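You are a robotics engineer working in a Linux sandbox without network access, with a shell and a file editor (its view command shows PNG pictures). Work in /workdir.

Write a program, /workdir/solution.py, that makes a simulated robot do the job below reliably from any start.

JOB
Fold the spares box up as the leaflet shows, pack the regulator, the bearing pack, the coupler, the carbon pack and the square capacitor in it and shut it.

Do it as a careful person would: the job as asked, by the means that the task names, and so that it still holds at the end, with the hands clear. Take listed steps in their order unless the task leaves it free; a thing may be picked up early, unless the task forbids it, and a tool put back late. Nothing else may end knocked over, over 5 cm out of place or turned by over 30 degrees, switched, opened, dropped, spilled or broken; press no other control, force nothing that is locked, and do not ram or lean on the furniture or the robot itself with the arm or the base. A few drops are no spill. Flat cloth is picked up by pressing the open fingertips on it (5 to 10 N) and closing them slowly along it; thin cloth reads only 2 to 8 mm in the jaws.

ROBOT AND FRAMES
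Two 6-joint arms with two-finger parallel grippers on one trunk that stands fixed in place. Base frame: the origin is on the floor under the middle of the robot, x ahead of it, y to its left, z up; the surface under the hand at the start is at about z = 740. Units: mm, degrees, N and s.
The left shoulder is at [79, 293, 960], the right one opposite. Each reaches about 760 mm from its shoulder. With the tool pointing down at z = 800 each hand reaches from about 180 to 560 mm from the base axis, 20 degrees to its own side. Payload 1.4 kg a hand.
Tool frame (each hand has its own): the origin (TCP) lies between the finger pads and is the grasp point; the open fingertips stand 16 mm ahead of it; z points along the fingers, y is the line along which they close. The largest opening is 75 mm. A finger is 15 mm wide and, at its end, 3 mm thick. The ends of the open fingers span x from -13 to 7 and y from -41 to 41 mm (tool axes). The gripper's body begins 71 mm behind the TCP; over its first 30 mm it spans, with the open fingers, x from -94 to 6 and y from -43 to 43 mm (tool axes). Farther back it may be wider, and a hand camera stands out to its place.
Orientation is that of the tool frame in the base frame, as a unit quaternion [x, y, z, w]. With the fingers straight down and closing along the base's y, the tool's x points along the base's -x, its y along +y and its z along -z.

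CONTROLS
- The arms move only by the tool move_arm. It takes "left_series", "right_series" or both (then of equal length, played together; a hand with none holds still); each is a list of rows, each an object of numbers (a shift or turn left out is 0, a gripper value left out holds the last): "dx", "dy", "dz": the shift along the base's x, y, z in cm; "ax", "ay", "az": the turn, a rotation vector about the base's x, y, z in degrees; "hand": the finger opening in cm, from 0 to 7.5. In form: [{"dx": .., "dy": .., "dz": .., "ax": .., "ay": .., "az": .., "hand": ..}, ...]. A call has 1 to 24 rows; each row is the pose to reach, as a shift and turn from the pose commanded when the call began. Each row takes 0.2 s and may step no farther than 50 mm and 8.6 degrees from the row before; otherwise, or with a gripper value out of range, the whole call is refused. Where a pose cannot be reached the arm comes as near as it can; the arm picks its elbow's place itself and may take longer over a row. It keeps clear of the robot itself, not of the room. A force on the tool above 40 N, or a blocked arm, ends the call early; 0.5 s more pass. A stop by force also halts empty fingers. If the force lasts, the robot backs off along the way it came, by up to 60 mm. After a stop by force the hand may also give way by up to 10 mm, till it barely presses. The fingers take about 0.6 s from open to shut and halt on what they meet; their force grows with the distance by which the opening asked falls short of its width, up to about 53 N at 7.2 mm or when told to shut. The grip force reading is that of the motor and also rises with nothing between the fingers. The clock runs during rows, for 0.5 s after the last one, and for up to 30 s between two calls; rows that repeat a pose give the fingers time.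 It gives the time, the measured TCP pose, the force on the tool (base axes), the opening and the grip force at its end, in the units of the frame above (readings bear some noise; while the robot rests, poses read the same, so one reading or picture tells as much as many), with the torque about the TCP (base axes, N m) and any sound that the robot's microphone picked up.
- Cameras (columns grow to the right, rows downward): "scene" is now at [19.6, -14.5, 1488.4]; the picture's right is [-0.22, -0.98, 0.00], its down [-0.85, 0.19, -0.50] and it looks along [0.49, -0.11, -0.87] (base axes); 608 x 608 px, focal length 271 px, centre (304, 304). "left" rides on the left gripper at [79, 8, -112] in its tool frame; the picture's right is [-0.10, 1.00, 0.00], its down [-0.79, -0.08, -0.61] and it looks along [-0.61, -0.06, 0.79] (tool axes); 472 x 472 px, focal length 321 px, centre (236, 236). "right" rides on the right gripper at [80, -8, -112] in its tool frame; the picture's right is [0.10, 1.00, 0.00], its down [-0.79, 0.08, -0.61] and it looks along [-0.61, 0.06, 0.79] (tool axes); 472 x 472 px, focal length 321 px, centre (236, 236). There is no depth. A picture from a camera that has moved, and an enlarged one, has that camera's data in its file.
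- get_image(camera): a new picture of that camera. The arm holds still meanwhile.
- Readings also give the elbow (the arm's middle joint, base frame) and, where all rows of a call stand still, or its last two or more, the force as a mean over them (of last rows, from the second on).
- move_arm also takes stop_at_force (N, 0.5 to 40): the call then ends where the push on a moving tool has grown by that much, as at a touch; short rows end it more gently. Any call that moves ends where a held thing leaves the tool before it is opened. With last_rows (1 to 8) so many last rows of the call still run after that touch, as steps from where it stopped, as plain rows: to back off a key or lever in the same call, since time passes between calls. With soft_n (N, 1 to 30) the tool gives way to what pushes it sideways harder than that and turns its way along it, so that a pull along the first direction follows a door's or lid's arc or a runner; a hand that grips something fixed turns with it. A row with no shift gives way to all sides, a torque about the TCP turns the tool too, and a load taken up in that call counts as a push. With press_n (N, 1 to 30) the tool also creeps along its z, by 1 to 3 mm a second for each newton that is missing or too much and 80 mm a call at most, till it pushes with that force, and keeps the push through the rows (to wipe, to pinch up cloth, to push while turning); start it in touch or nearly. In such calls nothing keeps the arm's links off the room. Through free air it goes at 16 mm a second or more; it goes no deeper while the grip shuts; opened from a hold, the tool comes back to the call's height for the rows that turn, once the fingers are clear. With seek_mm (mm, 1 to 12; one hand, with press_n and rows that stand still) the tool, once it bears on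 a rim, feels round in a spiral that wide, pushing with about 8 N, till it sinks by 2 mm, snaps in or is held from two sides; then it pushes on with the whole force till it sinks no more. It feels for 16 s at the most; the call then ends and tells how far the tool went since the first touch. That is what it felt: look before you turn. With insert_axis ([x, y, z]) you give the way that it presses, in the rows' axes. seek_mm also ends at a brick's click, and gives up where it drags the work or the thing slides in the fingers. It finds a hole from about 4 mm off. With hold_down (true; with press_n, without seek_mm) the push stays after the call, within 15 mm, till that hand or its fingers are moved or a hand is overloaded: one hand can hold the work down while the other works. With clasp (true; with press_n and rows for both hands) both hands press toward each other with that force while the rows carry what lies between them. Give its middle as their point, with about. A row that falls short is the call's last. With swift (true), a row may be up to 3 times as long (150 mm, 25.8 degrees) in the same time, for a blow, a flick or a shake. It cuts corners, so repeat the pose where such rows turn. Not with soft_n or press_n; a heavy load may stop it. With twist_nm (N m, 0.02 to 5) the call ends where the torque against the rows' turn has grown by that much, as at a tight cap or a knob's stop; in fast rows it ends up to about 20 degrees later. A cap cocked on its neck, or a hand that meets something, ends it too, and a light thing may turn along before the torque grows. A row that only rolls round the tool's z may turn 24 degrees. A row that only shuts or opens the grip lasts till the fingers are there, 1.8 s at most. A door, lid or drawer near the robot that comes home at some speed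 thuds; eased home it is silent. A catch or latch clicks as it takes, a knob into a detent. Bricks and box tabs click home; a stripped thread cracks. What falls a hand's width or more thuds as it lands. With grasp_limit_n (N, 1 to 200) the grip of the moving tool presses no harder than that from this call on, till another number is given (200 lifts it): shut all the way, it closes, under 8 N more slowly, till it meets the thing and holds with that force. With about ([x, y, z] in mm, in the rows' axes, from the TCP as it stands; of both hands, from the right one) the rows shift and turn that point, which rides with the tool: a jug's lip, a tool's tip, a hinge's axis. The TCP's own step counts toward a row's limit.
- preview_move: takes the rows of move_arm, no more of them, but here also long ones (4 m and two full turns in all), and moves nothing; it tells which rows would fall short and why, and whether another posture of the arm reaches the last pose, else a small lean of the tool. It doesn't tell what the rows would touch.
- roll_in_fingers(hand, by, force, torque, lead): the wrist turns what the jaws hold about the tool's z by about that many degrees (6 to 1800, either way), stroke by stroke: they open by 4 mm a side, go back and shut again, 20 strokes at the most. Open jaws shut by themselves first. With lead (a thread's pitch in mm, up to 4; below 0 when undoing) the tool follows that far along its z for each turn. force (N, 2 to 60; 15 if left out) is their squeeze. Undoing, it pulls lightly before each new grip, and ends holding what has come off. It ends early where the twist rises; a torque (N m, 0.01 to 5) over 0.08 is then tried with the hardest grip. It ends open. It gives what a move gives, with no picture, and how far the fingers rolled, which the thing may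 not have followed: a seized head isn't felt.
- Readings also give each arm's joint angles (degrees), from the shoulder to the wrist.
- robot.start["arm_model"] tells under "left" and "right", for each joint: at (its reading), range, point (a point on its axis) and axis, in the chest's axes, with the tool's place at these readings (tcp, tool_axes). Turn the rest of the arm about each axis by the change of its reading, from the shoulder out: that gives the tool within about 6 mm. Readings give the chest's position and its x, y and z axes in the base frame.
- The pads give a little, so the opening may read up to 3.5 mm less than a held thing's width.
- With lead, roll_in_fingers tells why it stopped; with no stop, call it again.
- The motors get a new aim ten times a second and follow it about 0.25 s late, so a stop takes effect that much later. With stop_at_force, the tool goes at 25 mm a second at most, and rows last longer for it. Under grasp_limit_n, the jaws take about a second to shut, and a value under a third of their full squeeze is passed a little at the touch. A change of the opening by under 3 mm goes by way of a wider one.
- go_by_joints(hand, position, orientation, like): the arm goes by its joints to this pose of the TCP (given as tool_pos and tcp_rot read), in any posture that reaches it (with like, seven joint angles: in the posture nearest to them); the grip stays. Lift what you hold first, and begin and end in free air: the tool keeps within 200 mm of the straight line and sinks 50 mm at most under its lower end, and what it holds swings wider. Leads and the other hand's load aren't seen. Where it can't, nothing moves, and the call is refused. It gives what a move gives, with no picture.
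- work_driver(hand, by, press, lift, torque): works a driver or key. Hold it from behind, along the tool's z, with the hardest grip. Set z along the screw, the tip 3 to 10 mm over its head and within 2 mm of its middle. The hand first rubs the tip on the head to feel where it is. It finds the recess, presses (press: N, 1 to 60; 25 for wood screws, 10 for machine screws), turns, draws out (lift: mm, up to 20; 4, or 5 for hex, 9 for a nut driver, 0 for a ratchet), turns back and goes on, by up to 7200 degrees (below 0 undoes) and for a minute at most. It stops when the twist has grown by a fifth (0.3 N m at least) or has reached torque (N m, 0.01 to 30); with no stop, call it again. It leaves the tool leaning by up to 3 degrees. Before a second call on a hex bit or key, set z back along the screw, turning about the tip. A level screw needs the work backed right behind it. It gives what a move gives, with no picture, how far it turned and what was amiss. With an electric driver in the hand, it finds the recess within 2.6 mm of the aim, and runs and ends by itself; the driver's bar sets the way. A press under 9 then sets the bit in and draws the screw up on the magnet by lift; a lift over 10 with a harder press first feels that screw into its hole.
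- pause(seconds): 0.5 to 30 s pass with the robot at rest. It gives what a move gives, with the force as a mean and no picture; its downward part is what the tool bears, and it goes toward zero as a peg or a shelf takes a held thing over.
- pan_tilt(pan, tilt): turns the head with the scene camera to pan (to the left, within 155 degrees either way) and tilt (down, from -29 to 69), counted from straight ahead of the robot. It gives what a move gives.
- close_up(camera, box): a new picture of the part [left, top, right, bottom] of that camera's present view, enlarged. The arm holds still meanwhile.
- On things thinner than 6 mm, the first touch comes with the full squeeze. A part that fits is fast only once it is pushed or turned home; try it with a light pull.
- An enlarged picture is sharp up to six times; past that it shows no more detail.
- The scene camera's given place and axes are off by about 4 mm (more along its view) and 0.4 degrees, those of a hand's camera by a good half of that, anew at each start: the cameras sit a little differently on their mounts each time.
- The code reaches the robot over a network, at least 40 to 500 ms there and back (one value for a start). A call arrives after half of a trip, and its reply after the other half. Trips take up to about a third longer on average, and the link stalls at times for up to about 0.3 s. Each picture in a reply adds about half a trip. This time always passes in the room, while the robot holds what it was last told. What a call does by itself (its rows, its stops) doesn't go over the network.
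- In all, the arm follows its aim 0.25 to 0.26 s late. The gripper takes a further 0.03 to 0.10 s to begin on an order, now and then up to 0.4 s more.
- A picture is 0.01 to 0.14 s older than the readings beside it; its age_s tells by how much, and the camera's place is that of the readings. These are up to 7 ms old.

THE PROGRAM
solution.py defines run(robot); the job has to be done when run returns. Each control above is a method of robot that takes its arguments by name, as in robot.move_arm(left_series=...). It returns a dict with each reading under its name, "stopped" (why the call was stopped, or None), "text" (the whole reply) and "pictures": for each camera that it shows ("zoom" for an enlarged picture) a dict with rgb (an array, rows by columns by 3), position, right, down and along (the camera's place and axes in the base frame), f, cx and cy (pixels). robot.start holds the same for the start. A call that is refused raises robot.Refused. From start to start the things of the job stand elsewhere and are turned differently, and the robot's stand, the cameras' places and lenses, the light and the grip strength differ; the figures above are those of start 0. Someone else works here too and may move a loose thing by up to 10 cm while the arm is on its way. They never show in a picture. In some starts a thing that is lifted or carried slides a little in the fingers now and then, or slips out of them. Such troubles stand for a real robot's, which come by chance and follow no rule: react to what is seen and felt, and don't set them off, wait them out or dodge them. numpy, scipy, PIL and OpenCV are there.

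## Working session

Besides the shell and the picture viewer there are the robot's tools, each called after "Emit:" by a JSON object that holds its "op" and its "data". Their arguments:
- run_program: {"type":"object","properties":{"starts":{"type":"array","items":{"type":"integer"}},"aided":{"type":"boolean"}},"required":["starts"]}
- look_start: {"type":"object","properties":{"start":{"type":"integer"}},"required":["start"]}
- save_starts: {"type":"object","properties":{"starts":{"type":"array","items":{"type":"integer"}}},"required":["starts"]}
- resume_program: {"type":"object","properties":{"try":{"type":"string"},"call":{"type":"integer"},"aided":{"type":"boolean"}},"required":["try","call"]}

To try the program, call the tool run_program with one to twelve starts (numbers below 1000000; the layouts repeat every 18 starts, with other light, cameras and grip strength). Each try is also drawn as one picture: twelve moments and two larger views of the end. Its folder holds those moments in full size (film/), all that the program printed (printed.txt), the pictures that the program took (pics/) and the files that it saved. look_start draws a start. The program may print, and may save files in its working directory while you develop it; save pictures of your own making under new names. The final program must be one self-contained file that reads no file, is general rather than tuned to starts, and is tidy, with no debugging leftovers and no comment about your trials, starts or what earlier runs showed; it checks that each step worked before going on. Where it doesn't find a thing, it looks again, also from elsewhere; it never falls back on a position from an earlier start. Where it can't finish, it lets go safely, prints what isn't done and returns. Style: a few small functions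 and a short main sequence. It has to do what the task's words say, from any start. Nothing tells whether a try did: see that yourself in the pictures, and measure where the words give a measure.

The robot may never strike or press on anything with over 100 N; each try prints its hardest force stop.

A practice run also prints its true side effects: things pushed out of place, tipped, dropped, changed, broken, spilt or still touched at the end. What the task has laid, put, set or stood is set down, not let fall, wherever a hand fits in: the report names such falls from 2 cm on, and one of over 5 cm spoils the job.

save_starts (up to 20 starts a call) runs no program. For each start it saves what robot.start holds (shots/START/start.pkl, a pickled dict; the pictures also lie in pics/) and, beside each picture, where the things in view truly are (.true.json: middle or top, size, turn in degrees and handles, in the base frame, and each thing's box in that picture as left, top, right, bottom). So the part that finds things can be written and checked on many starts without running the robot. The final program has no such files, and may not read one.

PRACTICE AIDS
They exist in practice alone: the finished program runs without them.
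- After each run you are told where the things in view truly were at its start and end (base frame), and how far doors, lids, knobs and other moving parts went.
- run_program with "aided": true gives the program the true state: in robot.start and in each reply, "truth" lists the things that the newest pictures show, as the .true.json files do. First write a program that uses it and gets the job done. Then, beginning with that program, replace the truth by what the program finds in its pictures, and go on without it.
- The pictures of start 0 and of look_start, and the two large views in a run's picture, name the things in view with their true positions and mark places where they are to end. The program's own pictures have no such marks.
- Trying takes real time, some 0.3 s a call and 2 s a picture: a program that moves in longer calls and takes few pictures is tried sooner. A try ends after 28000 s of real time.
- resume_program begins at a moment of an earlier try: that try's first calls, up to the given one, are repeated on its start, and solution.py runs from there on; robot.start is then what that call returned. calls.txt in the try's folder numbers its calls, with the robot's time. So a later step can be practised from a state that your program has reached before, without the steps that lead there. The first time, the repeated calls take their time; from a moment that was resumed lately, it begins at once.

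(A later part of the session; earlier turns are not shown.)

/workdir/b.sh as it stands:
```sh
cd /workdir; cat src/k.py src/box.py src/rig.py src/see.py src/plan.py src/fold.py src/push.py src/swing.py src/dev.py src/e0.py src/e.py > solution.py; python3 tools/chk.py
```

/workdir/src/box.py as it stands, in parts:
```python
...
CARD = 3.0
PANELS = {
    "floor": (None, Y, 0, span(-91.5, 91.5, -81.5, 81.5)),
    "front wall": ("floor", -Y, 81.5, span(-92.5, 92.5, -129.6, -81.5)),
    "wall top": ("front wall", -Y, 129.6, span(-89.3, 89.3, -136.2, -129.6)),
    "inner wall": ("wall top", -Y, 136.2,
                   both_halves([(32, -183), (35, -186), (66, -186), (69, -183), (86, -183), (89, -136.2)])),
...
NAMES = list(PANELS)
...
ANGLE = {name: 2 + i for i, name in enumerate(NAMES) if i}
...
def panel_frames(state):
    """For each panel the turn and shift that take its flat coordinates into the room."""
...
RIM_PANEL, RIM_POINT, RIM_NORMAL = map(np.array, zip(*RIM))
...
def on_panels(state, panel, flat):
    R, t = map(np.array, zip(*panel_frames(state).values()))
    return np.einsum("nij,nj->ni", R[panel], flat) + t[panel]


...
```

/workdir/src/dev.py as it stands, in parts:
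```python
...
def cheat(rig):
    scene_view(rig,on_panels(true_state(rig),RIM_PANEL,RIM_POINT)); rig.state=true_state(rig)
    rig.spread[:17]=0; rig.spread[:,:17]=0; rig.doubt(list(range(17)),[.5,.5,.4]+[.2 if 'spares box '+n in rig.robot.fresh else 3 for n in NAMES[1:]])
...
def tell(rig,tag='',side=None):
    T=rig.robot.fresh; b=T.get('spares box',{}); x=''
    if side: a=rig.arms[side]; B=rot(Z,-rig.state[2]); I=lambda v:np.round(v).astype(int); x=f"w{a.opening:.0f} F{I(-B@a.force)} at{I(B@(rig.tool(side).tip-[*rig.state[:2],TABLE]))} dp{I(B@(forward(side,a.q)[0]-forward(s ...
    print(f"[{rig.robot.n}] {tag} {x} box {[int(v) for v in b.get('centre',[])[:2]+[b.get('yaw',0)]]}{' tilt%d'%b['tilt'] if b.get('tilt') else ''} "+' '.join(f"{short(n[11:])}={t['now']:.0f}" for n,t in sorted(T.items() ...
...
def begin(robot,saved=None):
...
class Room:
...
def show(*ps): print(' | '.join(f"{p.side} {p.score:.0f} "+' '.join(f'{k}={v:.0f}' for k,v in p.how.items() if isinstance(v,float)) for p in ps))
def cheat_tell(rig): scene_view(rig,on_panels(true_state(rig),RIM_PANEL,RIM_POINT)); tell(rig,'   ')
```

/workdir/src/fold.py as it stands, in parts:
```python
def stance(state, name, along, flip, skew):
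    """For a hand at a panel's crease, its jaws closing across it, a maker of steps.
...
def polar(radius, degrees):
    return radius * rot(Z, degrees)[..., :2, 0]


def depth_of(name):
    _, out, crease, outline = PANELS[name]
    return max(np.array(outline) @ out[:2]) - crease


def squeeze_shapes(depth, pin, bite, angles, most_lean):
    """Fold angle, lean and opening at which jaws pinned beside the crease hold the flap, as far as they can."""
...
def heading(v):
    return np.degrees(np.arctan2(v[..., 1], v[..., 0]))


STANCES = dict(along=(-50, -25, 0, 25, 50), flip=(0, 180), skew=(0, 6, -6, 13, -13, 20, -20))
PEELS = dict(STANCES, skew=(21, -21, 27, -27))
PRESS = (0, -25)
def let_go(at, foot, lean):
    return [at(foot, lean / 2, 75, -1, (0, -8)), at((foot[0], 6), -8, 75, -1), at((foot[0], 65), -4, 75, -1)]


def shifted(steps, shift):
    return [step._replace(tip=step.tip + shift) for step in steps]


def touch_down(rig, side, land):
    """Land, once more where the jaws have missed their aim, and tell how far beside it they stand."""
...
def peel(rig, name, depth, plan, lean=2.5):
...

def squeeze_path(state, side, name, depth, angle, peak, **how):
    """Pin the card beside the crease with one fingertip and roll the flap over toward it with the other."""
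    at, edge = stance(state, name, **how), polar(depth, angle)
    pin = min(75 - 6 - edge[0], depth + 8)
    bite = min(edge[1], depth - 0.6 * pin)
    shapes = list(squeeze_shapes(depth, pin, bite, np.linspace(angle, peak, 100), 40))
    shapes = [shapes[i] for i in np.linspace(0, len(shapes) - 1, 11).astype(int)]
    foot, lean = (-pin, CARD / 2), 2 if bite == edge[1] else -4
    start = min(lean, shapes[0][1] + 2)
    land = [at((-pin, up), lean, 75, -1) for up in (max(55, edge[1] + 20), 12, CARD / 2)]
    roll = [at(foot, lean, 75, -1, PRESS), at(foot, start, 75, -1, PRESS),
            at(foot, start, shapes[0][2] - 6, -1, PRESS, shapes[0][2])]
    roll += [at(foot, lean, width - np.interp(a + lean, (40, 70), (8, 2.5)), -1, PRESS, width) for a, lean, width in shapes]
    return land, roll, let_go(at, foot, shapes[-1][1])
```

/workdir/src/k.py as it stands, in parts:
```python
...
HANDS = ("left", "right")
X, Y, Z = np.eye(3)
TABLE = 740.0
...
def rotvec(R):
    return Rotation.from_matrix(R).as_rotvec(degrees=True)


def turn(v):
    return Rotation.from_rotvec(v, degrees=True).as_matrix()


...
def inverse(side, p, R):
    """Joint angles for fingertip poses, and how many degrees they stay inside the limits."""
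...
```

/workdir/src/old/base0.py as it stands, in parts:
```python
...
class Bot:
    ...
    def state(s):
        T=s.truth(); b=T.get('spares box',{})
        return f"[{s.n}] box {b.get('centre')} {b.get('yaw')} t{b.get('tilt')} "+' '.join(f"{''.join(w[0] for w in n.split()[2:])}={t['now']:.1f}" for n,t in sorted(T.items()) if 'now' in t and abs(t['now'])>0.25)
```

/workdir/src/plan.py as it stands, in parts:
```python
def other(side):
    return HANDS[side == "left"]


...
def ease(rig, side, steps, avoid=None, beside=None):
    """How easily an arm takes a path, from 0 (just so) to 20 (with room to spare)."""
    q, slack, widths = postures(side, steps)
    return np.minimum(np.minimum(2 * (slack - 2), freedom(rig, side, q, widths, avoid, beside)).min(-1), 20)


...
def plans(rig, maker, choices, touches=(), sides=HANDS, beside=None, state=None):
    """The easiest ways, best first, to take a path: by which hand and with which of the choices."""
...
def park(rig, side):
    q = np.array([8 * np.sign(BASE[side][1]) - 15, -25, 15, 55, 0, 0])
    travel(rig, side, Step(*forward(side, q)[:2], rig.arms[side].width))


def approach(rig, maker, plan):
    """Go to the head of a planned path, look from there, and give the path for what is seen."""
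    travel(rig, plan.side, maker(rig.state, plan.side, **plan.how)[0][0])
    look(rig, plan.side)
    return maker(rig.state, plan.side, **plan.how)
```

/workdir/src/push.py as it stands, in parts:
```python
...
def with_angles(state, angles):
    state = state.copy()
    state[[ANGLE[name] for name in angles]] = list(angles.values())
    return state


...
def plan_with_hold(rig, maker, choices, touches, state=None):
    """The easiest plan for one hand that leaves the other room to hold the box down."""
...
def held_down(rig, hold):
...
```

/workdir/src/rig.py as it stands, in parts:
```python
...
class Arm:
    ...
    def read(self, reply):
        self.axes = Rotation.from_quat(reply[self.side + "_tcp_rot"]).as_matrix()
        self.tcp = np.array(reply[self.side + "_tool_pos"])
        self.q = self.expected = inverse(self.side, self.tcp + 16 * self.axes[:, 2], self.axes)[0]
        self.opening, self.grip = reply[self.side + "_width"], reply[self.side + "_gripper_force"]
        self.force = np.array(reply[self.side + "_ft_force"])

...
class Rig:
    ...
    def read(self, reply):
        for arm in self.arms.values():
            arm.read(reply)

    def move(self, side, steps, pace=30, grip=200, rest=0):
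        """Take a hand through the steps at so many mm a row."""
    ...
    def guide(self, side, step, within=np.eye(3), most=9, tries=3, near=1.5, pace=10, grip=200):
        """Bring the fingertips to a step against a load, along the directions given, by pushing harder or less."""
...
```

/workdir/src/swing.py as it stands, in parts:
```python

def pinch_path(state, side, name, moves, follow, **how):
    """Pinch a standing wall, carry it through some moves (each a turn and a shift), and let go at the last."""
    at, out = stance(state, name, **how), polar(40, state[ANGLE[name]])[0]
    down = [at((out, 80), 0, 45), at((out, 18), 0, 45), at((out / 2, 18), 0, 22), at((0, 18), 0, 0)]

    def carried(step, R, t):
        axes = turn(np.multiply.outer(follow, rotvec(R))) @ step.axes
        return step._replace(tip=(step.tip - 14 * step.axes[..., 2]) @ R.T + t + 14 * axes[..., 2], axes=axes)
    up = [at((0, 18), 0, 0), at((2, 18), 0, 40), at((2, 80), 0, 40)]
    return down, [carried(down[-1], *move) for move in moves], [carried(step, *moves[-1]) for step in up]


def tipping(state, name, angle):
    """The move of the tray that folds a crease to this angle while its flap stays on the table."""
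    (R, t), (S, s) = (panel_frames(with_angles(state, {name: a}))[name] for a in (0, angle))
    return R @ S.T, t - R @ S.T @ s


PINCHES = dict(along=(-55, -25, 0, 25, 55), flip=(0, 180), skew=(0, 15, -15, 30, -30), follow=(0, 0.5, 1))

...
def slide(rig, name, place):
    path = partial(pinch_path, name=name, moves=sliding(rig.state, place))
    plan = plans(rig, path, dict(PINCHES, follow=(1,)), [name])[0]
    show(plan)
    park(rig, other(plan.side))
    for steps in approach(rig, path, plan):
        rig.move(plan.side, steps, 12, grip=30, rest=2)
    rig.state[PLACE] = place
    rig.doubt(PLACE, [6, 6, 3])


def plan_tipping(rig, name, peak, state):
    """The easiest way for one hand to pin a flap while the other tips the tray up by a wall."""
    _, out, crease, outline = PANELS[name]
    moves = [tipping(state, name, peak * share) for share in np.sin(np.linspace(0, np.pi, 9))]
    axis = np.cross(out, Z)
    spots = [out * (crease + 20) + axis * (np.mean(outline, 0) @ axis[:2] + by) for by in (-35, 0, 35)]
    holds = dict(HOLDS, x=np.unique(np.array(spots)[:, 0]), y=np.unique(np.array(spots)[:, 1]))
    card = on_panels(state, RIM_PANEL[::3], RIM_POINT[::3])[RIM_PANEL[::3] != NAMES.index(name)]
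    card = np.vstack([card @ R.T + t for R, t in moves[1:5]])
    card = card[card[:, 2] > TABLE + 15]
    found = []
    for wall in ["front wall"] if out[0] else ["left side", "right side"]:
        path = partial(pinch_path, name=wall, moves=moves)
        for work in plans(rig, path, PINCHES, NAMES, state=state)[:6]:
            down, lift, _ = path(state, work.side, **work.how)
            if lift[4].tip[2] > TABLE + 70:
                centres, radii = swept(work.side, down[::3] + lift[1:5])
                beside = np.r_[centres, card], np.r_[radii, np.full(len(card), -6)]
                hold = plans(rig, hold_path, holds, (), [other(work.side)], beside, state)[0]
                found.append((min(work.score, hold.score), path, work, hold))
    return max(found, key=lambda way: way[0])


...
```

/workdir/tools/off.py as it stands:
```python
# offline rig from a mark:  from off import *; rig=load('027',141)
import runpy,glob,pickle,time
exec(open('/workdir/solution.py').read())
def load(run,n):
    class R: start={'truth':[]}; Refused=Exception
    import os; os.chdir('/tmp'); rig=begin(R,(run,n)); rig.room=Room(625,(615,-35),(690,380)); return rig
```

View /workdir/view/a.png

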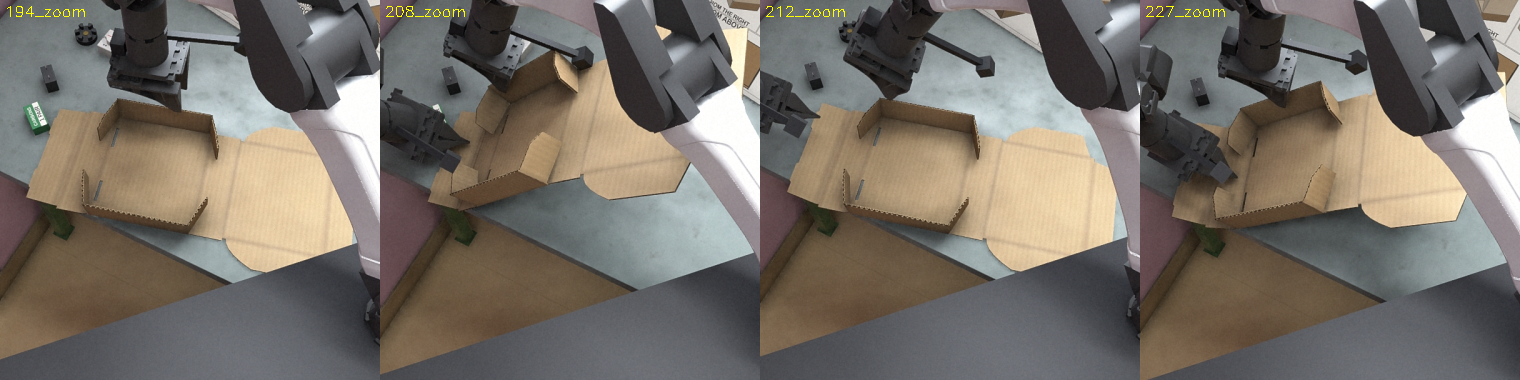

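```bash
cd /workdir
python3 - <<'EOF'
s=open('src/swing.py').read()
a=s.index('def plan_tipping')
s=s[:a]+'''def plan_bow(rig, name, peak, state):
    """The easiest way to take the tray by a side and tip it onto a flat flap."""
    moves = [tipping(state, name, peak * share) for share in np.sin(np.linspace(0, np.pi, 9))]
    far = on_panels(state, RIM_PANEL, RIM_POINT)[RIM_POINT @ PANELS[name][1] < -150][::3]
    card = far @ moves[4][0].T + moves[4][1], -15 if name == "front wall" else -50
    found = []
    for wall in ("left side", "right side"):
        path = partial(pinch_path, name=wall, moves=moves)
        for plan in plans(rig, path, PINCHES, NAMES, state=state):
            room = ease(rig, plan.side, path(state, plan.side, **plan.how)[1][4:5], card)
            found.append((plan._replace(score=min(plan.score, room)), path))
    return max(found, key=lambda way: way[0].score)


def bow(rig, name, peak):
    plan, path = plan_bow(rig, name, peak, rig.state)
    show(plan)
    park(rig, other(plan.side))
    down, tip, up = approach(rig, path, plan)
    rig.move(plan.side, down, 12, rest=3)
    rig.move(plan.side, [step._replace(force=-4 * Z) for step in tip[:5]], 10, rest=25)
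    tell(rig, 'tipped', plan.side); cheat_tell(rig)
    rig.move(plan.side, tip[5:] + up, 14)


def roll_path(state, side, lean, **how):
    """One finger raises the front wall, the other turns the inner wall down behind it, and the jaws press it home."""
    at = partial(stance(state, "front wall", **how), finger=1)
    places = [(75, 90), (72, 26), (48, 26), (33, 42), (8, 53), (-2, 53), (30, 58), (66, 50), (62, 9), (43, 11), (23, 31), (3, 38)]
    rise = [at(place, lean, 75) for place in places] + [at((3, 38), lean, 52), at((3, 38), 15, 46)]
    over = [at((3, 30), 14, 45), at((3, 22), 13, 42)]
    home = [at((2, 17), 11, 36), at((2, 15), 8, 28), at((2, 14), 4, 19), at((2, 14), 0, 0, gap=10)]
    return rise[:1], rise[1:], over, home, [at((12, 14), 0, 30), at((12, 90), 0, 30)]


ROLLS = dict(along=(-10, 10), flip=(0, 180), skew=(0, 12, -12, 24, -24), lean=(26,))


def roll_front(rig):
    work, hold = plan_with_hold(rig, roll_path, ROLLS, NAMES)
    show(work, hold)
    with held_down(rig, hold):
        _, rise, over, home, leave = approach(rig, roll_path, work)
        for part in (rise[:5], rise[5:8], rise[8:11], rise[11:]):
            rig.move(work.side, part, 10)
            tell(rig, 'rise', work.side)
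        force = -6 * Z
        for step in over:
            force = rig.guide(work.side, step._replace(force=force), Z[None], most=14, near=3)
            tell(rig, f'{np.linalg.norm(force):.0f}N', work.side)
        for step in home:
            force = force * 0.6
            rig.move(work.side, [step._replace(force=force)], 5, rest=2)
            tell(rig, f'home g{rig.arms[work.side].grip}', work.side)
        cheat_tell(rig)
        rig.move(work.side, leave, 15)
'''
s=s.replace("moves, follow, **how","moves, **how").replace('''        axes = turn(np.multiply.outer(follow, rotvec(R))) @ step.axes
        return step._replace(tip=(step.tip - 14 * step.axes[..., 2]) @ R.T + t + 14 * axes[..., 2], axes=axes)
''','''        return step._replace(tip=step.tip @ R.T + t, axes=R @ step.axes)
''').replace("skew=(0, 15, -15, 30, -30), follow=(0, 0.5, 1))","skew=(0, 10, -10, 20, -20, 30, -30))").replace("dict(PINCHES, follow=(1,))","PINCHES")
open('src/swing.py','w').write(s)
s=open('src/fold.py').read()
a=s.index('def squeeze_path')
s=s[:a]+'''def squeeze_path(state, side, name, depth, angle, peak, **how):
    """Pin the card beside the crease with one fingertip and roll the flap over toward it with the other.

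    A flap that is still straight is caught while the panel that bears it stands off the table.
    """
    at, edge = stance(with_angles(state, {"front wall": 0, "back wall": 0, "lid": 0}), name, **how), polar(depth, angle)
    height = on_panels(state, RIM_PANEL, RIM_POINT)[RIM_PANEL == NAMES.index(name), 2].mean() - TABLE
    in_air = angle < 15 and PANELS[name][0] != "floor"
    pin = min(75 - 6 - edge[0] - 2 * in_air, depth + 8)
    bite = min(edge[1] + in_air * min(height, 18) * (2 if name == "wall top" else 1), depth - 0.6 * pin)
    shapes = list(squeeze_shapes(depth, pin, bite, np.linspace(max(angle, np.degrees(np.arcsin(bite / depth))), peak, 100), 40))
    shapes = [shapes[i] for i in np.linspace(0, len(shapes) - 1, 11).astype(int)]
    foot, lean, (_, start, gap) = (-pin, CARD / 2), 15 if in_air else 2 if bite == edge[1] else -4, shapes[0]
    land = [at((-pin, up), lean, 75, -1) for up in (max(55, 2 * height + 20), 12 + 20 * in_air, CARD / 2 + 20 * in_air)]
    if in_air:
        roll = [at((-pin, 19), 15, gap, -1), at((-pin, 9), 8, gap - 4, -1, (0, -3)), at(foot, 0, gap - 7, -1, (0, -12), gap)]
    else:
        start = min(lean, start + 2)
        roll = [at(foot, lean, 75, -1, PRESS), at(foot, start, 75, -1, PRESS), at(foot, start, gap - 6, -1, PRESS, gap)]
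    roll += [at(foot, lean, width - np.interp(a + lean, (40, 70), (8, 2.5)), -1, PRESS, width) for a, lean, width in shapes]
    return land, roll, let_go(at, foot, shapes[-1][1])
'''
open('src/fold.py','w').write(s)
EOF
cat > src/e0.py <<'EOF'

def fold(rig,name,goal,sides=HANDS,wait=10,D=None,along=STANCES['along'],n=6):
    D=D or depth_of(name); ang=lambda:rig.state[ANGLE[name]]+(rig.state[ANGLE['inner wall']] if name=='wall top' else 0)
    family=[m for m in NAMES if name in (m,PANELS[m][0],PANELS.get(PANELS[m][0],[0])[0])]+[PANELS[name][0]]
    for k in range(n):
        if ang()>goal-5: break
        flat=ang()<=3.5 and 'side' in name
        path=partial(peel_path,name=name,depth=D) if flat else partial(squeeze_path,name=name,depth=D,angle=max(0,ang()),peak=min(175,(goal+14)/.7))
        p=plans(rig,path,dict(PEELS if ang()<15 and 'side' in name else STANCES,along=along),family,sides)[0]; show(p); h=p.side
        park(rig,other(h))
        if flat: peel(rig,name,D,p)
        else:
            land,roll,leave=approach(rig,path,p); shift=touch_down(rig,h,land)
            for part in ([roll[:1],roll[1:3],roll[3:7],roll[7:]] if ang()<15 else [roll]):
                rig.move(h,shifted(part,shift),8,grip=15 if ang()<20 else 25); tell(rig,f'cmdw {part[-1].width:.0f} g{rig.arms[h].grip:.0f}',h)
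            if ang()>20 or 'side' not in name: rig.robot.pause(seconds=wait)
            rig.move(h,shifted(leave,shift),20)
        cheat(rig); tell(rig,'    ')
EOF
cat > src/e.py <<'EOF'
def run(robot):
    rig=begin(robot,('040',149)); rig.room=Room(625,(615,-35),(690,380))
    try:
        cheat(rig); tell(rig)
        bow(rig,'front wall',55); cheat(rig); tell(rig)
        fold(rig,'wall top',88,D=53.4,along=(0,),n=3)
        roll_front(rig); cheat(rig); tell(rig)
    except Trouble as e: print(e)
EOF
sh b.sh; cat > /tmp/a.py <<'EOF'
exec(open('/workdir/tools/off.py').read())
rig=load('040',149); show(plan_bow(rig,'front wall',55,rig.state)[0]); show(plan_bow(rig,'back wall',45,rig.state)[0])
s=with_angles(rig.state,{'front wall':22})
show(*plans(rig,partial(squeeze_path,name='wall top',depth=53.4,angle=0,peak=150),STANCES,NAMES,state=s)[:1])
show(*plan_with_hold(rig,roll_path,ROLLS,NAMES))
EOF
python3 /tmp/a.py
```

```text
left 20 along=0 flip=180 skew=0
right 20 along=0 flip=180 skew=0
left 15 along=-50 flip=0 skew=-6
left 11 along=-10 flip=0 skew=-12 lean=26 | right 16 x=0 y=150 roll=-80 lean=0 sway=0
```

Emit:
{"op": "resume_program", "data": {"try": "040_start12", "call": 149, "aided": true}}

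```text
start 12: the program ran to its end; ended at 639 s after 62 calls; force stops 0; side effects: none; picture: runs/042_start12/film.png
truly, at the start (base frame, mm): spares box middle [421.0, -156.0, 741.0], turned 153.0 degrees; regulator middle [669.0, -109.0, 756.0], turned -48.0 degrees; spares box inside top [420.0, -157.0, 743.0], turned 153.0 degrees; bearing pack middle [592.0, 174.0, 749.0], turned 11.0 degrees; coupler middle [712.0, -67.0, 750.0], turned 134.0 degrees; carbon pack middle [556.0, 54.0, 750.0], turned 9.0 degrees; square capacitor middle [629.0, 18.0, 757.0], turned -178.0 degrees; spares box back wall middle [373.0, -250.0, 741.0], turned to -0.0 degrees (shut 90.0, open 0.0); spares box left back ear middle [476.0, -302.0, 741.0], turned to 0.0 degrees (shut 90.0, open 0.0); spares box lid middle [327.0, -339.0, 741.0], turned to 0.0 degrees (shut 90.0, open 0.0); spares box right back ear middle [270.0, -197.0, 741.0], turned to 0.0 degrees (shut 90.0, open 0.0); spares box left side middle [524.0, -209.0, 741.0], turned to 0.0 degrees (shut 90.0, open 0.0); spares box right side middle [318.0, -103.0, 741.0], turned to 0.0 degrees (shut 90.0, open 0.0); spares box left lid wing middle [419.0, -390.0, 741.0], turned to 0.0 degrees (shut 90.0, open 0.0); spares box right lid wing middle [232.0, -294.0, 741.0], turned to 0.0 degrees (shut 90.0, open 0.0); spares box front wall middle [469.0, -62.0, 741.0], turned to -0.0 degrees (shut 90.0, open 0.0)
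truly, at the end (base frame, mm): spares box middle [382.0, -140.0, 742.0], turned 150.0 degrees; regulator middle [669.0, -109.0, 756.0], turned -48.0 degrees; spares box inside top [382.0, -141.0, 743.0], turned 150.0 degrees; carbon pack middle [570.0, 69.0, 750.0], turned -7.0 degrees; square capacitor middle [629.0, 18.0, 757.0], turned -178.0 degrees; spares box right front ear middle [369.0, -31.0, 769.0], turned to 72.7 degrees (shut 90.0, open 0.0); spares box front wall middle [436.0, -49.0, 744.0], turned to 7.0 degrees (shut 90.0, open 0.0); spares box back wall middle [329.0, -231.0, 742.0], turned to -0.0 degrees (shut 90.0, open 0.0); spares box inner wall middle [458.0, -10.0, 768.0], turned to 42.9 degrees (shut 90.0, open 0.0); spares box lid middle [278.0, -318.0, 741.0], turned to 0.0 degrees (shut 90.0, open 0.0); spares box left front ear middle [485.0, -99.0, 770.0], turned to 72.4 degrees (shut 90.0, open 0.0); spares box wall top middle [449.0, -25.0, 748.0], turned to 3.6 degrees (shut 90.0, open 0.0); spares box left back ear middle [399.0, -252.0, 770.0], turned to 68.4 degrees (shut 90.0, open 0.0); spares box right back ear middle [278.0, -181.0, 768.0], turned to 69.2 degrees (shut 90.0, open 0.0); spares box right side middle [301.0, -92.0, 766.0], turned to 83.4 degrees (shut 90.0, open 0.0); spares box left lid wing middle [368.0, -374.0, 742.0], turned to 0.5 degrees (shut 90.0, open 0.0)
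truly, parts that move: spares box back wall turns from 90 (shut) to 0 (open) degrees: -0 at the start, -1.5 to -0 on the way, -0 at the end; spares box left back ear turns from 90 (shut) to 0 (open) degrees: 0 at the start, 0 to 69.1 on the way, 68.4 at the end; spares box lid turns from 90 (shut) to 0 (open) degrees: 0 at the start, 0 to 0.2 on the way, 0 at the end; spares box right back ear turns from 90 (shut) to 0 (open) degrees: 0 at the start, 0 to 69.7 on the way, 69.2 at the end; spares box left side turns from 90 (shut) to 0 (open) degrees: 0 at the start, 0 to 84.7 on the way, 79.8 at the end; spares box right side turns from 90 (shut) to 0 (open) degrees: 0 at the start, 0 to 90 on the way, 83.4 at the end; spares box left lid wing turns from 90 (shut) to 0 (open) degrees: 0 at the start, 0 to 0.5 on the way, 0.5 at the end; spares box right lid wing turns from 90 (shut) to 0 (open) degrees: 0 at the start, 0 to 0.2 on the way, 0.2 at the end
[150]   box [403, -99, 150] lbe=69 lfe=73 ls=85 rbe=70 rfe=73 rs=83
left 20 along=0 flip=180 skew=0
[157] tipped w2 F[-7 -3 -6] at[ 83 -63  73] dp[ -8 -14  -6] box [431, -63, 148] tilt43 bw=-2 fw=43 lfe=76 rfe=83 rs=87 wt=2
[158]      box [431, -63, 148] tilt43 
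[160]   box [401, -109, 149] bw=-0 fw=17 iw=1 lfe=73 rfe=74 rs=84
left 12 along=0 flip=0 skew=-20
miss 0.3 [165] cmdw 53 g0 w60 F[12  2  2] at[   2 -141   15] dp[ 0  0 -1] box [399, -112, 149] ls=80
[166] cmdw 46 g8 w51 F[ -1   1 -13] at[   5 -140    2] dp[ 3  3 -3] box [390, -126, 149] tilt1 fw=1 iw=0 wt=4
[167] cmdw 43 g7 w47 F[ -8   4 -20] at[   7 -140    5] dp[ 5  1 -4] box [390, -126, 149] tilt1 iw=7 wt=6
[168] cmdw 33 g13 w42 F[ -7   4 -23] at[   6 -133   17] dp[ 4 -2  0] box [390, -126, 149] tilt1 iw=39 wt=6
[171]       box [390, -126, 149] fw=8 iw=20 wt=2
left 12 along=0 flip=0 skew=-20
miss -1.1 [176] cmdw 48 g0 w46 F[ -3   4 -20] at[   3 -141   19] dp[  2 -11  -4] box [384, -136, 149] fw=0 iw=27 wt=-0
[179]       box [382, -141, 150] fw=7 wt=2
right 15 along=0 flip=0 skew=-13
miss -0.5 [185] cmdw 45 g0 w44 F[ 2  7 -7] at[   2 -124   18] dp[ 2  2 -2] box [382, -140, 150] fw=0 iw=84 wt=15
[188]       box [382, -140, 150] fw=7 iw=48 wt=4
left 11 along=-10 flip=0 skew=-12 lean=26 | right 16 x=0 y=150 roll=-80 lean=0 sway=0
[195] rise w75 F[-9  1  0] at[ 10 -46  68] dp[ 0  0 -4] box [382, -140, 150] 
[196] rise w75 F[ 1  1 -3] at[  11 -110   31] dp[1 0 3] box [382, -140, 150] fw=1 iw=43
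[197] rise w75 F[-2  0  6] at[ 13 -51  51] dp[ 3  0 -6] box [382, -140, 150] fw=7
[198] rise w48 F[-15   3   0] at[ 10 -59  49] dp[0 3 2] box [382, -140, 150] 
[201] 2N w48 F[8 0 3] at[ 13 -64  35] dp[ 2 -1 -3] box [382, -140, 150] 
[203] 1N w42 F[-1  0 -1] at[  9 -63  32] dp[-1  1  3] box [382, -140, 150] 
[204] home g0.1 w36 F[-17   4  -1] at[  8 -65  27] dp[-2  1  4] box [382, -140, 150] 
[205] home g0.0 w28 F[-16   5  -1] at[  8 -70  22] dp[-2 -1  3] box [382, -140, 150] 
[206] home g0.1 w19 F[-16   5  -1] at[  9 -74  20] dp[-1  0  3] box [382, -140, 150] 
[207] home g43.5 w0 F[-17   5  -2] at[  9 -78  19] dp[-1  0  2] box [382, -140, 150] 
[208]      box [382, -140, 150] 
[211]   box [382, -140, 150]
```

```bash
cd /workdir && python3 - <<'EOF'
s=open('src/fold.py').read()
a=s.index('def squeeze_path')
s=s[:a]+'''def roll_over(at, foot, depth, pin, bite, angles):
    shapes = list(squeeze_shapes(depth, pin, bite, np.linspace(*angles, 100), 40))
    shapes = [shapes[i] for i in np.linspace(0, len(shapes) - 1, 11).astype(int)]
    return shapes[0], [at(foot, lean, width - np.interp(angle + lean, (40, 70), (8, 2.5)), -1, PRESS, width)
                       for angle, lean, width in shapes], let_go(at, foot, shapes[-1][1])


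def squeeze_path(state, side, name, depth, angle, peak, **how):
    """Pin the card beside the crease with one fingertip and roll the flap over toward it with the other."""
    at, edge = stance(lying(state), name, **how), polar(depth, angle)
    pin = min(75 - 6 - edge[0], depth + 8, 34 if name == "wall top" else 99)
    bite = min(edge[1], depth - 0.6 * pin)
    foot, lean = (-pin, CARD / 2), 2 if bite == edge[1] else -4
    (_, start, gap), roll, leave = roll_over(at, foot, depth, pin, bite, (angle, peak))
    start = min(lean, start + 2)
    land = [at((-pin, up), lean, 75, -1) for up in (max(55, height_of(state, name) + 20), 12, CARD / 2)]
    catch = [at(foot, lean, 75, -1, PRESS), at(foot, start, 75, -1, PRESS), at(foot, start, gap - 6, -1, PRESS, gap)]
    return land, catch + roll, leave


def lying(state):
    return with_angles(state, {"front wall": 0, "back wall": 0, "lid": 0})


def height_of(state, name):
    return on_panels(state, RIM_PANEL, RIM_POINT)[RIM_PANEL == NAMES.index(name), 2].max() - TABLE


def snap_path(state, side, name, depth, peak, **how):
    """Catch a straight flap by its edge while the panel that bears it stands off the table, and press that down."""
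    parent, out, crease, outline = PANELS[name]
    at, (R, t), (S, s) = stance(lying(state), name, **how), panel_frames(state)[parent], panel_frames(state)["floor"]
    slope = heading((out @ R.T @ S) @ np.c_[out, Z])
    lean = np.clip(33 - slope, -15, 20)
    pin = min(26, (polar(75, lean)[0] - 6) / polar(1, slope)[0] - depth)
    middle = np.r_[np.mean(outline, 0), 0] * (1 - np.abs(out)) + out * crease
    x, z = ((R @ (middle - out * pin + Z * CARD / 2) + t - s) @ S - middle) @ np.c_[out, Z] * (1, 0.8)
    bite = min(polar(depth + pin, slope + lean)[1], depth - 0.6 * pin)
    (_, _, gap), roll, leave = roll_over(at, (x, CARD / 2), depth, pin, bite, (np.degrees(np.arcsin(bite / depth)), peak))
    land = [at((x, up), lean, 75, -1) for up in (height_of(state, name) + 55, z + 10, z)]
    catch = [at((x, z), lean, gap - 3, -1), at((x, z / 2), lean / 2, gap - 6, -1, (0, -4)),
             at((x, CARD / 2), 0, gap - 8, -1, (0, -14), gap)]
    return land, catch + roll, leave
'''
open('src/fold.py','w').write(s)
s=open('src/swing.py').read()
a=s.index('def roll_path'); b=s.index('    over = [at((3, 30)')
s=s[:a]+'''def raise_path(state, side, lean, **how):
    """A leaning finger goes under the front wall and raises it."""
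    at, top = partial(stance(state, "front wall", **how), finger=1), state[ANGLE["wall top"]] + state[ANGLE["inner wall"]]
    rise = []
    for angle in np.linspace(state[ANGLE["front wall"]], 88, 6):
        up, corner = max(6, polar(50, angle)[1] - 12), polar(50, angle)
        ends = [corner * up / corner[1], corner, corner + polar(54, angle + top)]
        rise.append((max(x - (z - up) * np.tan(np.radians(LEAN)) for x, z in ends) + 2, up))
    clear = max(50, (polar(50, state[ANGLE["front wall"]]) + polar(54, state[ANGLE["front wall"]] + top))[0]) + 12
    return ([at((clear, 80), LEAN, 75)], [at(place, LEAN, 75) for place in [(clear, 9)] + rise],
            [at(place, LEAN, 75) for place in ((45, 35), (85, 60), (90, 100))])


def roll_path(state, side, lean, **how):
    """One finger raises the front wall, the other turns the inner wall down behind it, and the jaws press it home."""
    at, (above, rise, _) = partial(stance(state, "front wall", **how), finger=1), raise_path(state, side, lean, **how)
    rise += [at((3, 38), LEAN, 52), at((3, 38), 15, 46)]
'''+s[b:]
s=s.replace("return rise[:1], rise[1:], over","return above, rise, over").replace("ROLLS =","LEAN = 26\nROLLS =")
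s=s.replace("(rise[:5], rise[5:8], rise[8:11], rise[11:])","(rise[:4], rise[4:7], rise[7:8], rise[8:])")
s=s.replace('''def roll_front''','''def raise_front(rig):
    work, hold = plan_with_hold(rig, raise_path, ROLLS, NAMES)
    show(work, hold)
    with held_down(rig, hold):
        _, rise, leave = approach(rig, raise_path, work)
        rig.move(work.side, rise, 10)
        tell(rig, 'rise', work.side)
        rig.guide(work.side, rise[-1], most=7, near=3)
        tell(rig, 'rise', work.side)
        rig.move(work.side, leave, 15)


def roll_front''')
open('src/swing.py','w').write(s)
s=open('src/e0.py').read()
s=s.replace("        p=plans(","        if ang()<15 and 'side' not in name: path=partial(snap_path,name=name,depth=D,peak=min(175,(goal+14)/.7))\n        p=plans(")
open('src/e0.py','w').write(s)
EOF
cat > src/e.py <<'EOF'
def run(robot):
    rig=begin(robot,('042',160)); rig.room=Room(625,(615,-35),(690,380))
    try:
        cheat(rig); tell(rig)
        raise_front(rig); cheat(rig); tell(rig)
        fold(rig,'wall top',88,D=53.4,along=(0,),n=3)
        roll_front(rig); cheat(rig); tell(rig)
    except Trouble as e: print(e)
EOF
sh b.sh; cat > /tmp/a.py <<'EOF'
exec(open('/workdir/tools/off.py').read())
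rig=load('042',160)
s=with_angles(rig.state,{'front wall':45})
show(*plans(rig,partial(snap_path,name='wall top',depth=53.4,peak=150),STANCES,NAMES,state=s)[:1])
show(*plan_with_hold(rig,roll_path,ROLLS,NAMES));show(*plan_with_hold(rig,raise_path,ROLLS,NAMES))
EOF
python3 /tmp/a.py
```

```text
right 18 along=-50 flip=180 skew=0
left 11 along=-10 flip=0 skew=-12 lean=26 | right 16 x=0 y=150 roll=-80 lean=0 sway=0
left 11 along=-10 flip=0 skew=-12 lean=26 | right 16 x=0 y=55 roll=80 lean=15 sway=0
```

Emit:
{"op": "resume_program", "data": {"try": "042_start12", "call": 160, "aided": true}}

```text
start 12: the program ran to its end; ended at 521 s after 13 calls; force stops 0; side effects: spares box is still touched; spares box front is still touched; picture: runs/043_start12/film.png
truly, at the start (base frame, mm): spares box middle [421.0, -156.0, 741.0], turned 153.0 degrees; regulator middle [669.0, -109.0, 756.0], turned -48.0 degrees; spares box inside top [420.0, -157.0, 743.0], turned 153.0 degrees; bearing pack middle [592.0, 174.0, 749.0], turned 11.0 degrees; coupler middle [712.0, -67.0, 750.0], turned 134.0 degrees; carbon pack middle [556.0, 54.0, 750.0], turned 9.0 degrees; square capacitor middle [629.0, 18.0, 757.0], turned -178.0 degrees; spares box back wall middle [373.0, -250.0, 741.0], turned to -0.0 degrees (shut 90.0, open 0.0); spares box left back ear middle [476.0, -302.0, 741.0], turned to 0.0 degrees (shut 90.0, open 0.0); spares box lid middle [327.0, -339.0, 741.0], turned to 0.0 degrees (shut 90.0, open 0.0); spares box right back ear middle [270.0, -197.0, 741.0], turned to 0.0 degrees (shut 90.0, open 0.0); spares box left side middle [524.0, -209.0, 741.0], turned to 0.0 degrees (shut 90.0, open 0.0); spares box right side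 middle [318.0, -103.0, 741.0], turned to 0.0 degrees (shut 90.0, open 0.0); spares box left lid wing middle [419.0, -390.0, 741.0], turned to 0.0 degrees (shut 90.0, open 0.0); spares box right lid wing middle [232.0, -294.0, 741.0], turned to 0.0 degrees (shut 90.0, open 0.0); spares box front wall middle [469.0, -62.0, 741.0], turned to -0.0 degrees (shut 90.0, open 0.0)
truly, at the end (base frame, mm): spares box middle [401.0, -109.0, 742.0], turned 149.0 degrees; regulator middle [669.0, -109.0, 756.0], turned -48.0 degrees; spares box inside top [400.0, -111.0, 743.0], turned 149.0 degrees; bearing pack middle [592.0, 174.0, 749.0], turned 11.0 degrees; coupler middle [712.0, -67.0, 750.0], turned 134.0 degrees; carbon pack middle [570.0, 69.0, 750.0], turned -7.0 degrees; square capacitor middle [629.0, 18.0, 757.0], turned -178.0 degrees; spares box wall top middle [449.0, -29.0, 792.0], turned to 1.6 degrees (shut 90.0, open 0.0); spares box inner wall middle [452.0, -24.0, 818.0], turned to 1.5 degrees (shut 90.0, open 0.0); spares box back wall middle [346.0, -200.0, 741.0], turned to 0.2 degrees (shut 90.0, open 0.0); spares box front wall middle [446.0, -34.0, 765.0], turned to 75.9 degrees (shut 90.0, open 0.0); spares box right front ear middle [384.0, -5.0, 772.0], turned to 85.5 degrees (shut 90.0, open 0.0); spares box right back ear middle [294.0, -147.0, 771.0], turned to 69.7 degrees (shut 90.0, open 0.0); spares box left back ear middle [418.0, -222.0, 771.0], turned to 69.0 degrees (shut 90.0, open 0.0); spares box left front ear middle [502.0, -76.0, 772.0], turned to 85.4 degrees (shut 90.0, open 0.0); spares box right side middle [318.0, -59.0, 765.0], turned to 76.4 degrees (shut 90.0, open 0.0)
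truly, parts that move: spares box back wall turns from 90 (shut) to 0 (open) degrees: -0 at the start, -1.5 to 0.2 on the way, 0.2 at the end; spares box left back ear turns from 90 (shut) to 0 (open) degrees: 0 at the start, 0 to 69.1 on the way, 69 at the end; spares box lid turns from 90 (shut) to 0 (open) degrees: 0 at the start, -0.1 to 0.1 on the way, -0.1 at the end; spares box right back ear turns from 90 (shut) to 0 (open) degrees: 0 at the start, 0 to 69.7 on the way, 69.7 at the end; spares box left side turns from 90 (shut) to 0 (open) degrees: 0 at the start, 0 to 84.7 on the way, 79.8 at the end; spares box right side turns from 90 (shut) to 0 (open) degrees: 0 at the start, 0 to 90 on the way, 76.4 at the end; spares box left lid wing turns from 90 (shut) to 0 (open) degrees: 0 at the start, 0 to 0.5 on the way, 0.5 at the end; spares box right lid wing turns from 90 (shut) to 0 (open) degrees: 0 at the start, 0 to 0.2 on the way, 0.2 at the end
[161]   box [401, -109, 149] fw=17 iw=1 lbe=69 lfe=73 rbe=70 rfe=74 rs=84 wt=1
left 11 along=-10 flip=0 skew=-12 lean=26 | right 16 x=0 y=55 roll=80 lean=15 sway=0
[170] rise w75 F[-3  4  4] at[  8 -70  47] dp[ -2 -19 -10] box [401, -109, 149] fw=58 lfe=80 rfe=80 rs=77 wt=4
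the left arm was stopped: : row 1 (row 1: the arm would meet the other arm; short by 7.0 mm and 1.0 degrees)
right_tool_pos: [
```

```bash
cd /workdir && ls && wc -l src/*.py && cat b.sh
```

```text
b.sh
pics
runs
shots
solution.py
src
start0
tools
view
   95 src/box.py
   60 src/dev.py
    8 src/e.py
   19 src/e0.py
  139 src/fold.py
   69 src/k.py
   97 src/plan.py
   83 src/push.py
  139 src/rig.py
  142 src/see.py
  121 src/swing.py
  972 total
cd /workdir; cat src/k.py src/box.py src/rig.py src/see.py src/plan.py src/fold.py src/push.py src/swing.py src/dev.py src/e0.py src/e.py > solution.py; python3 tools/chk.py
```

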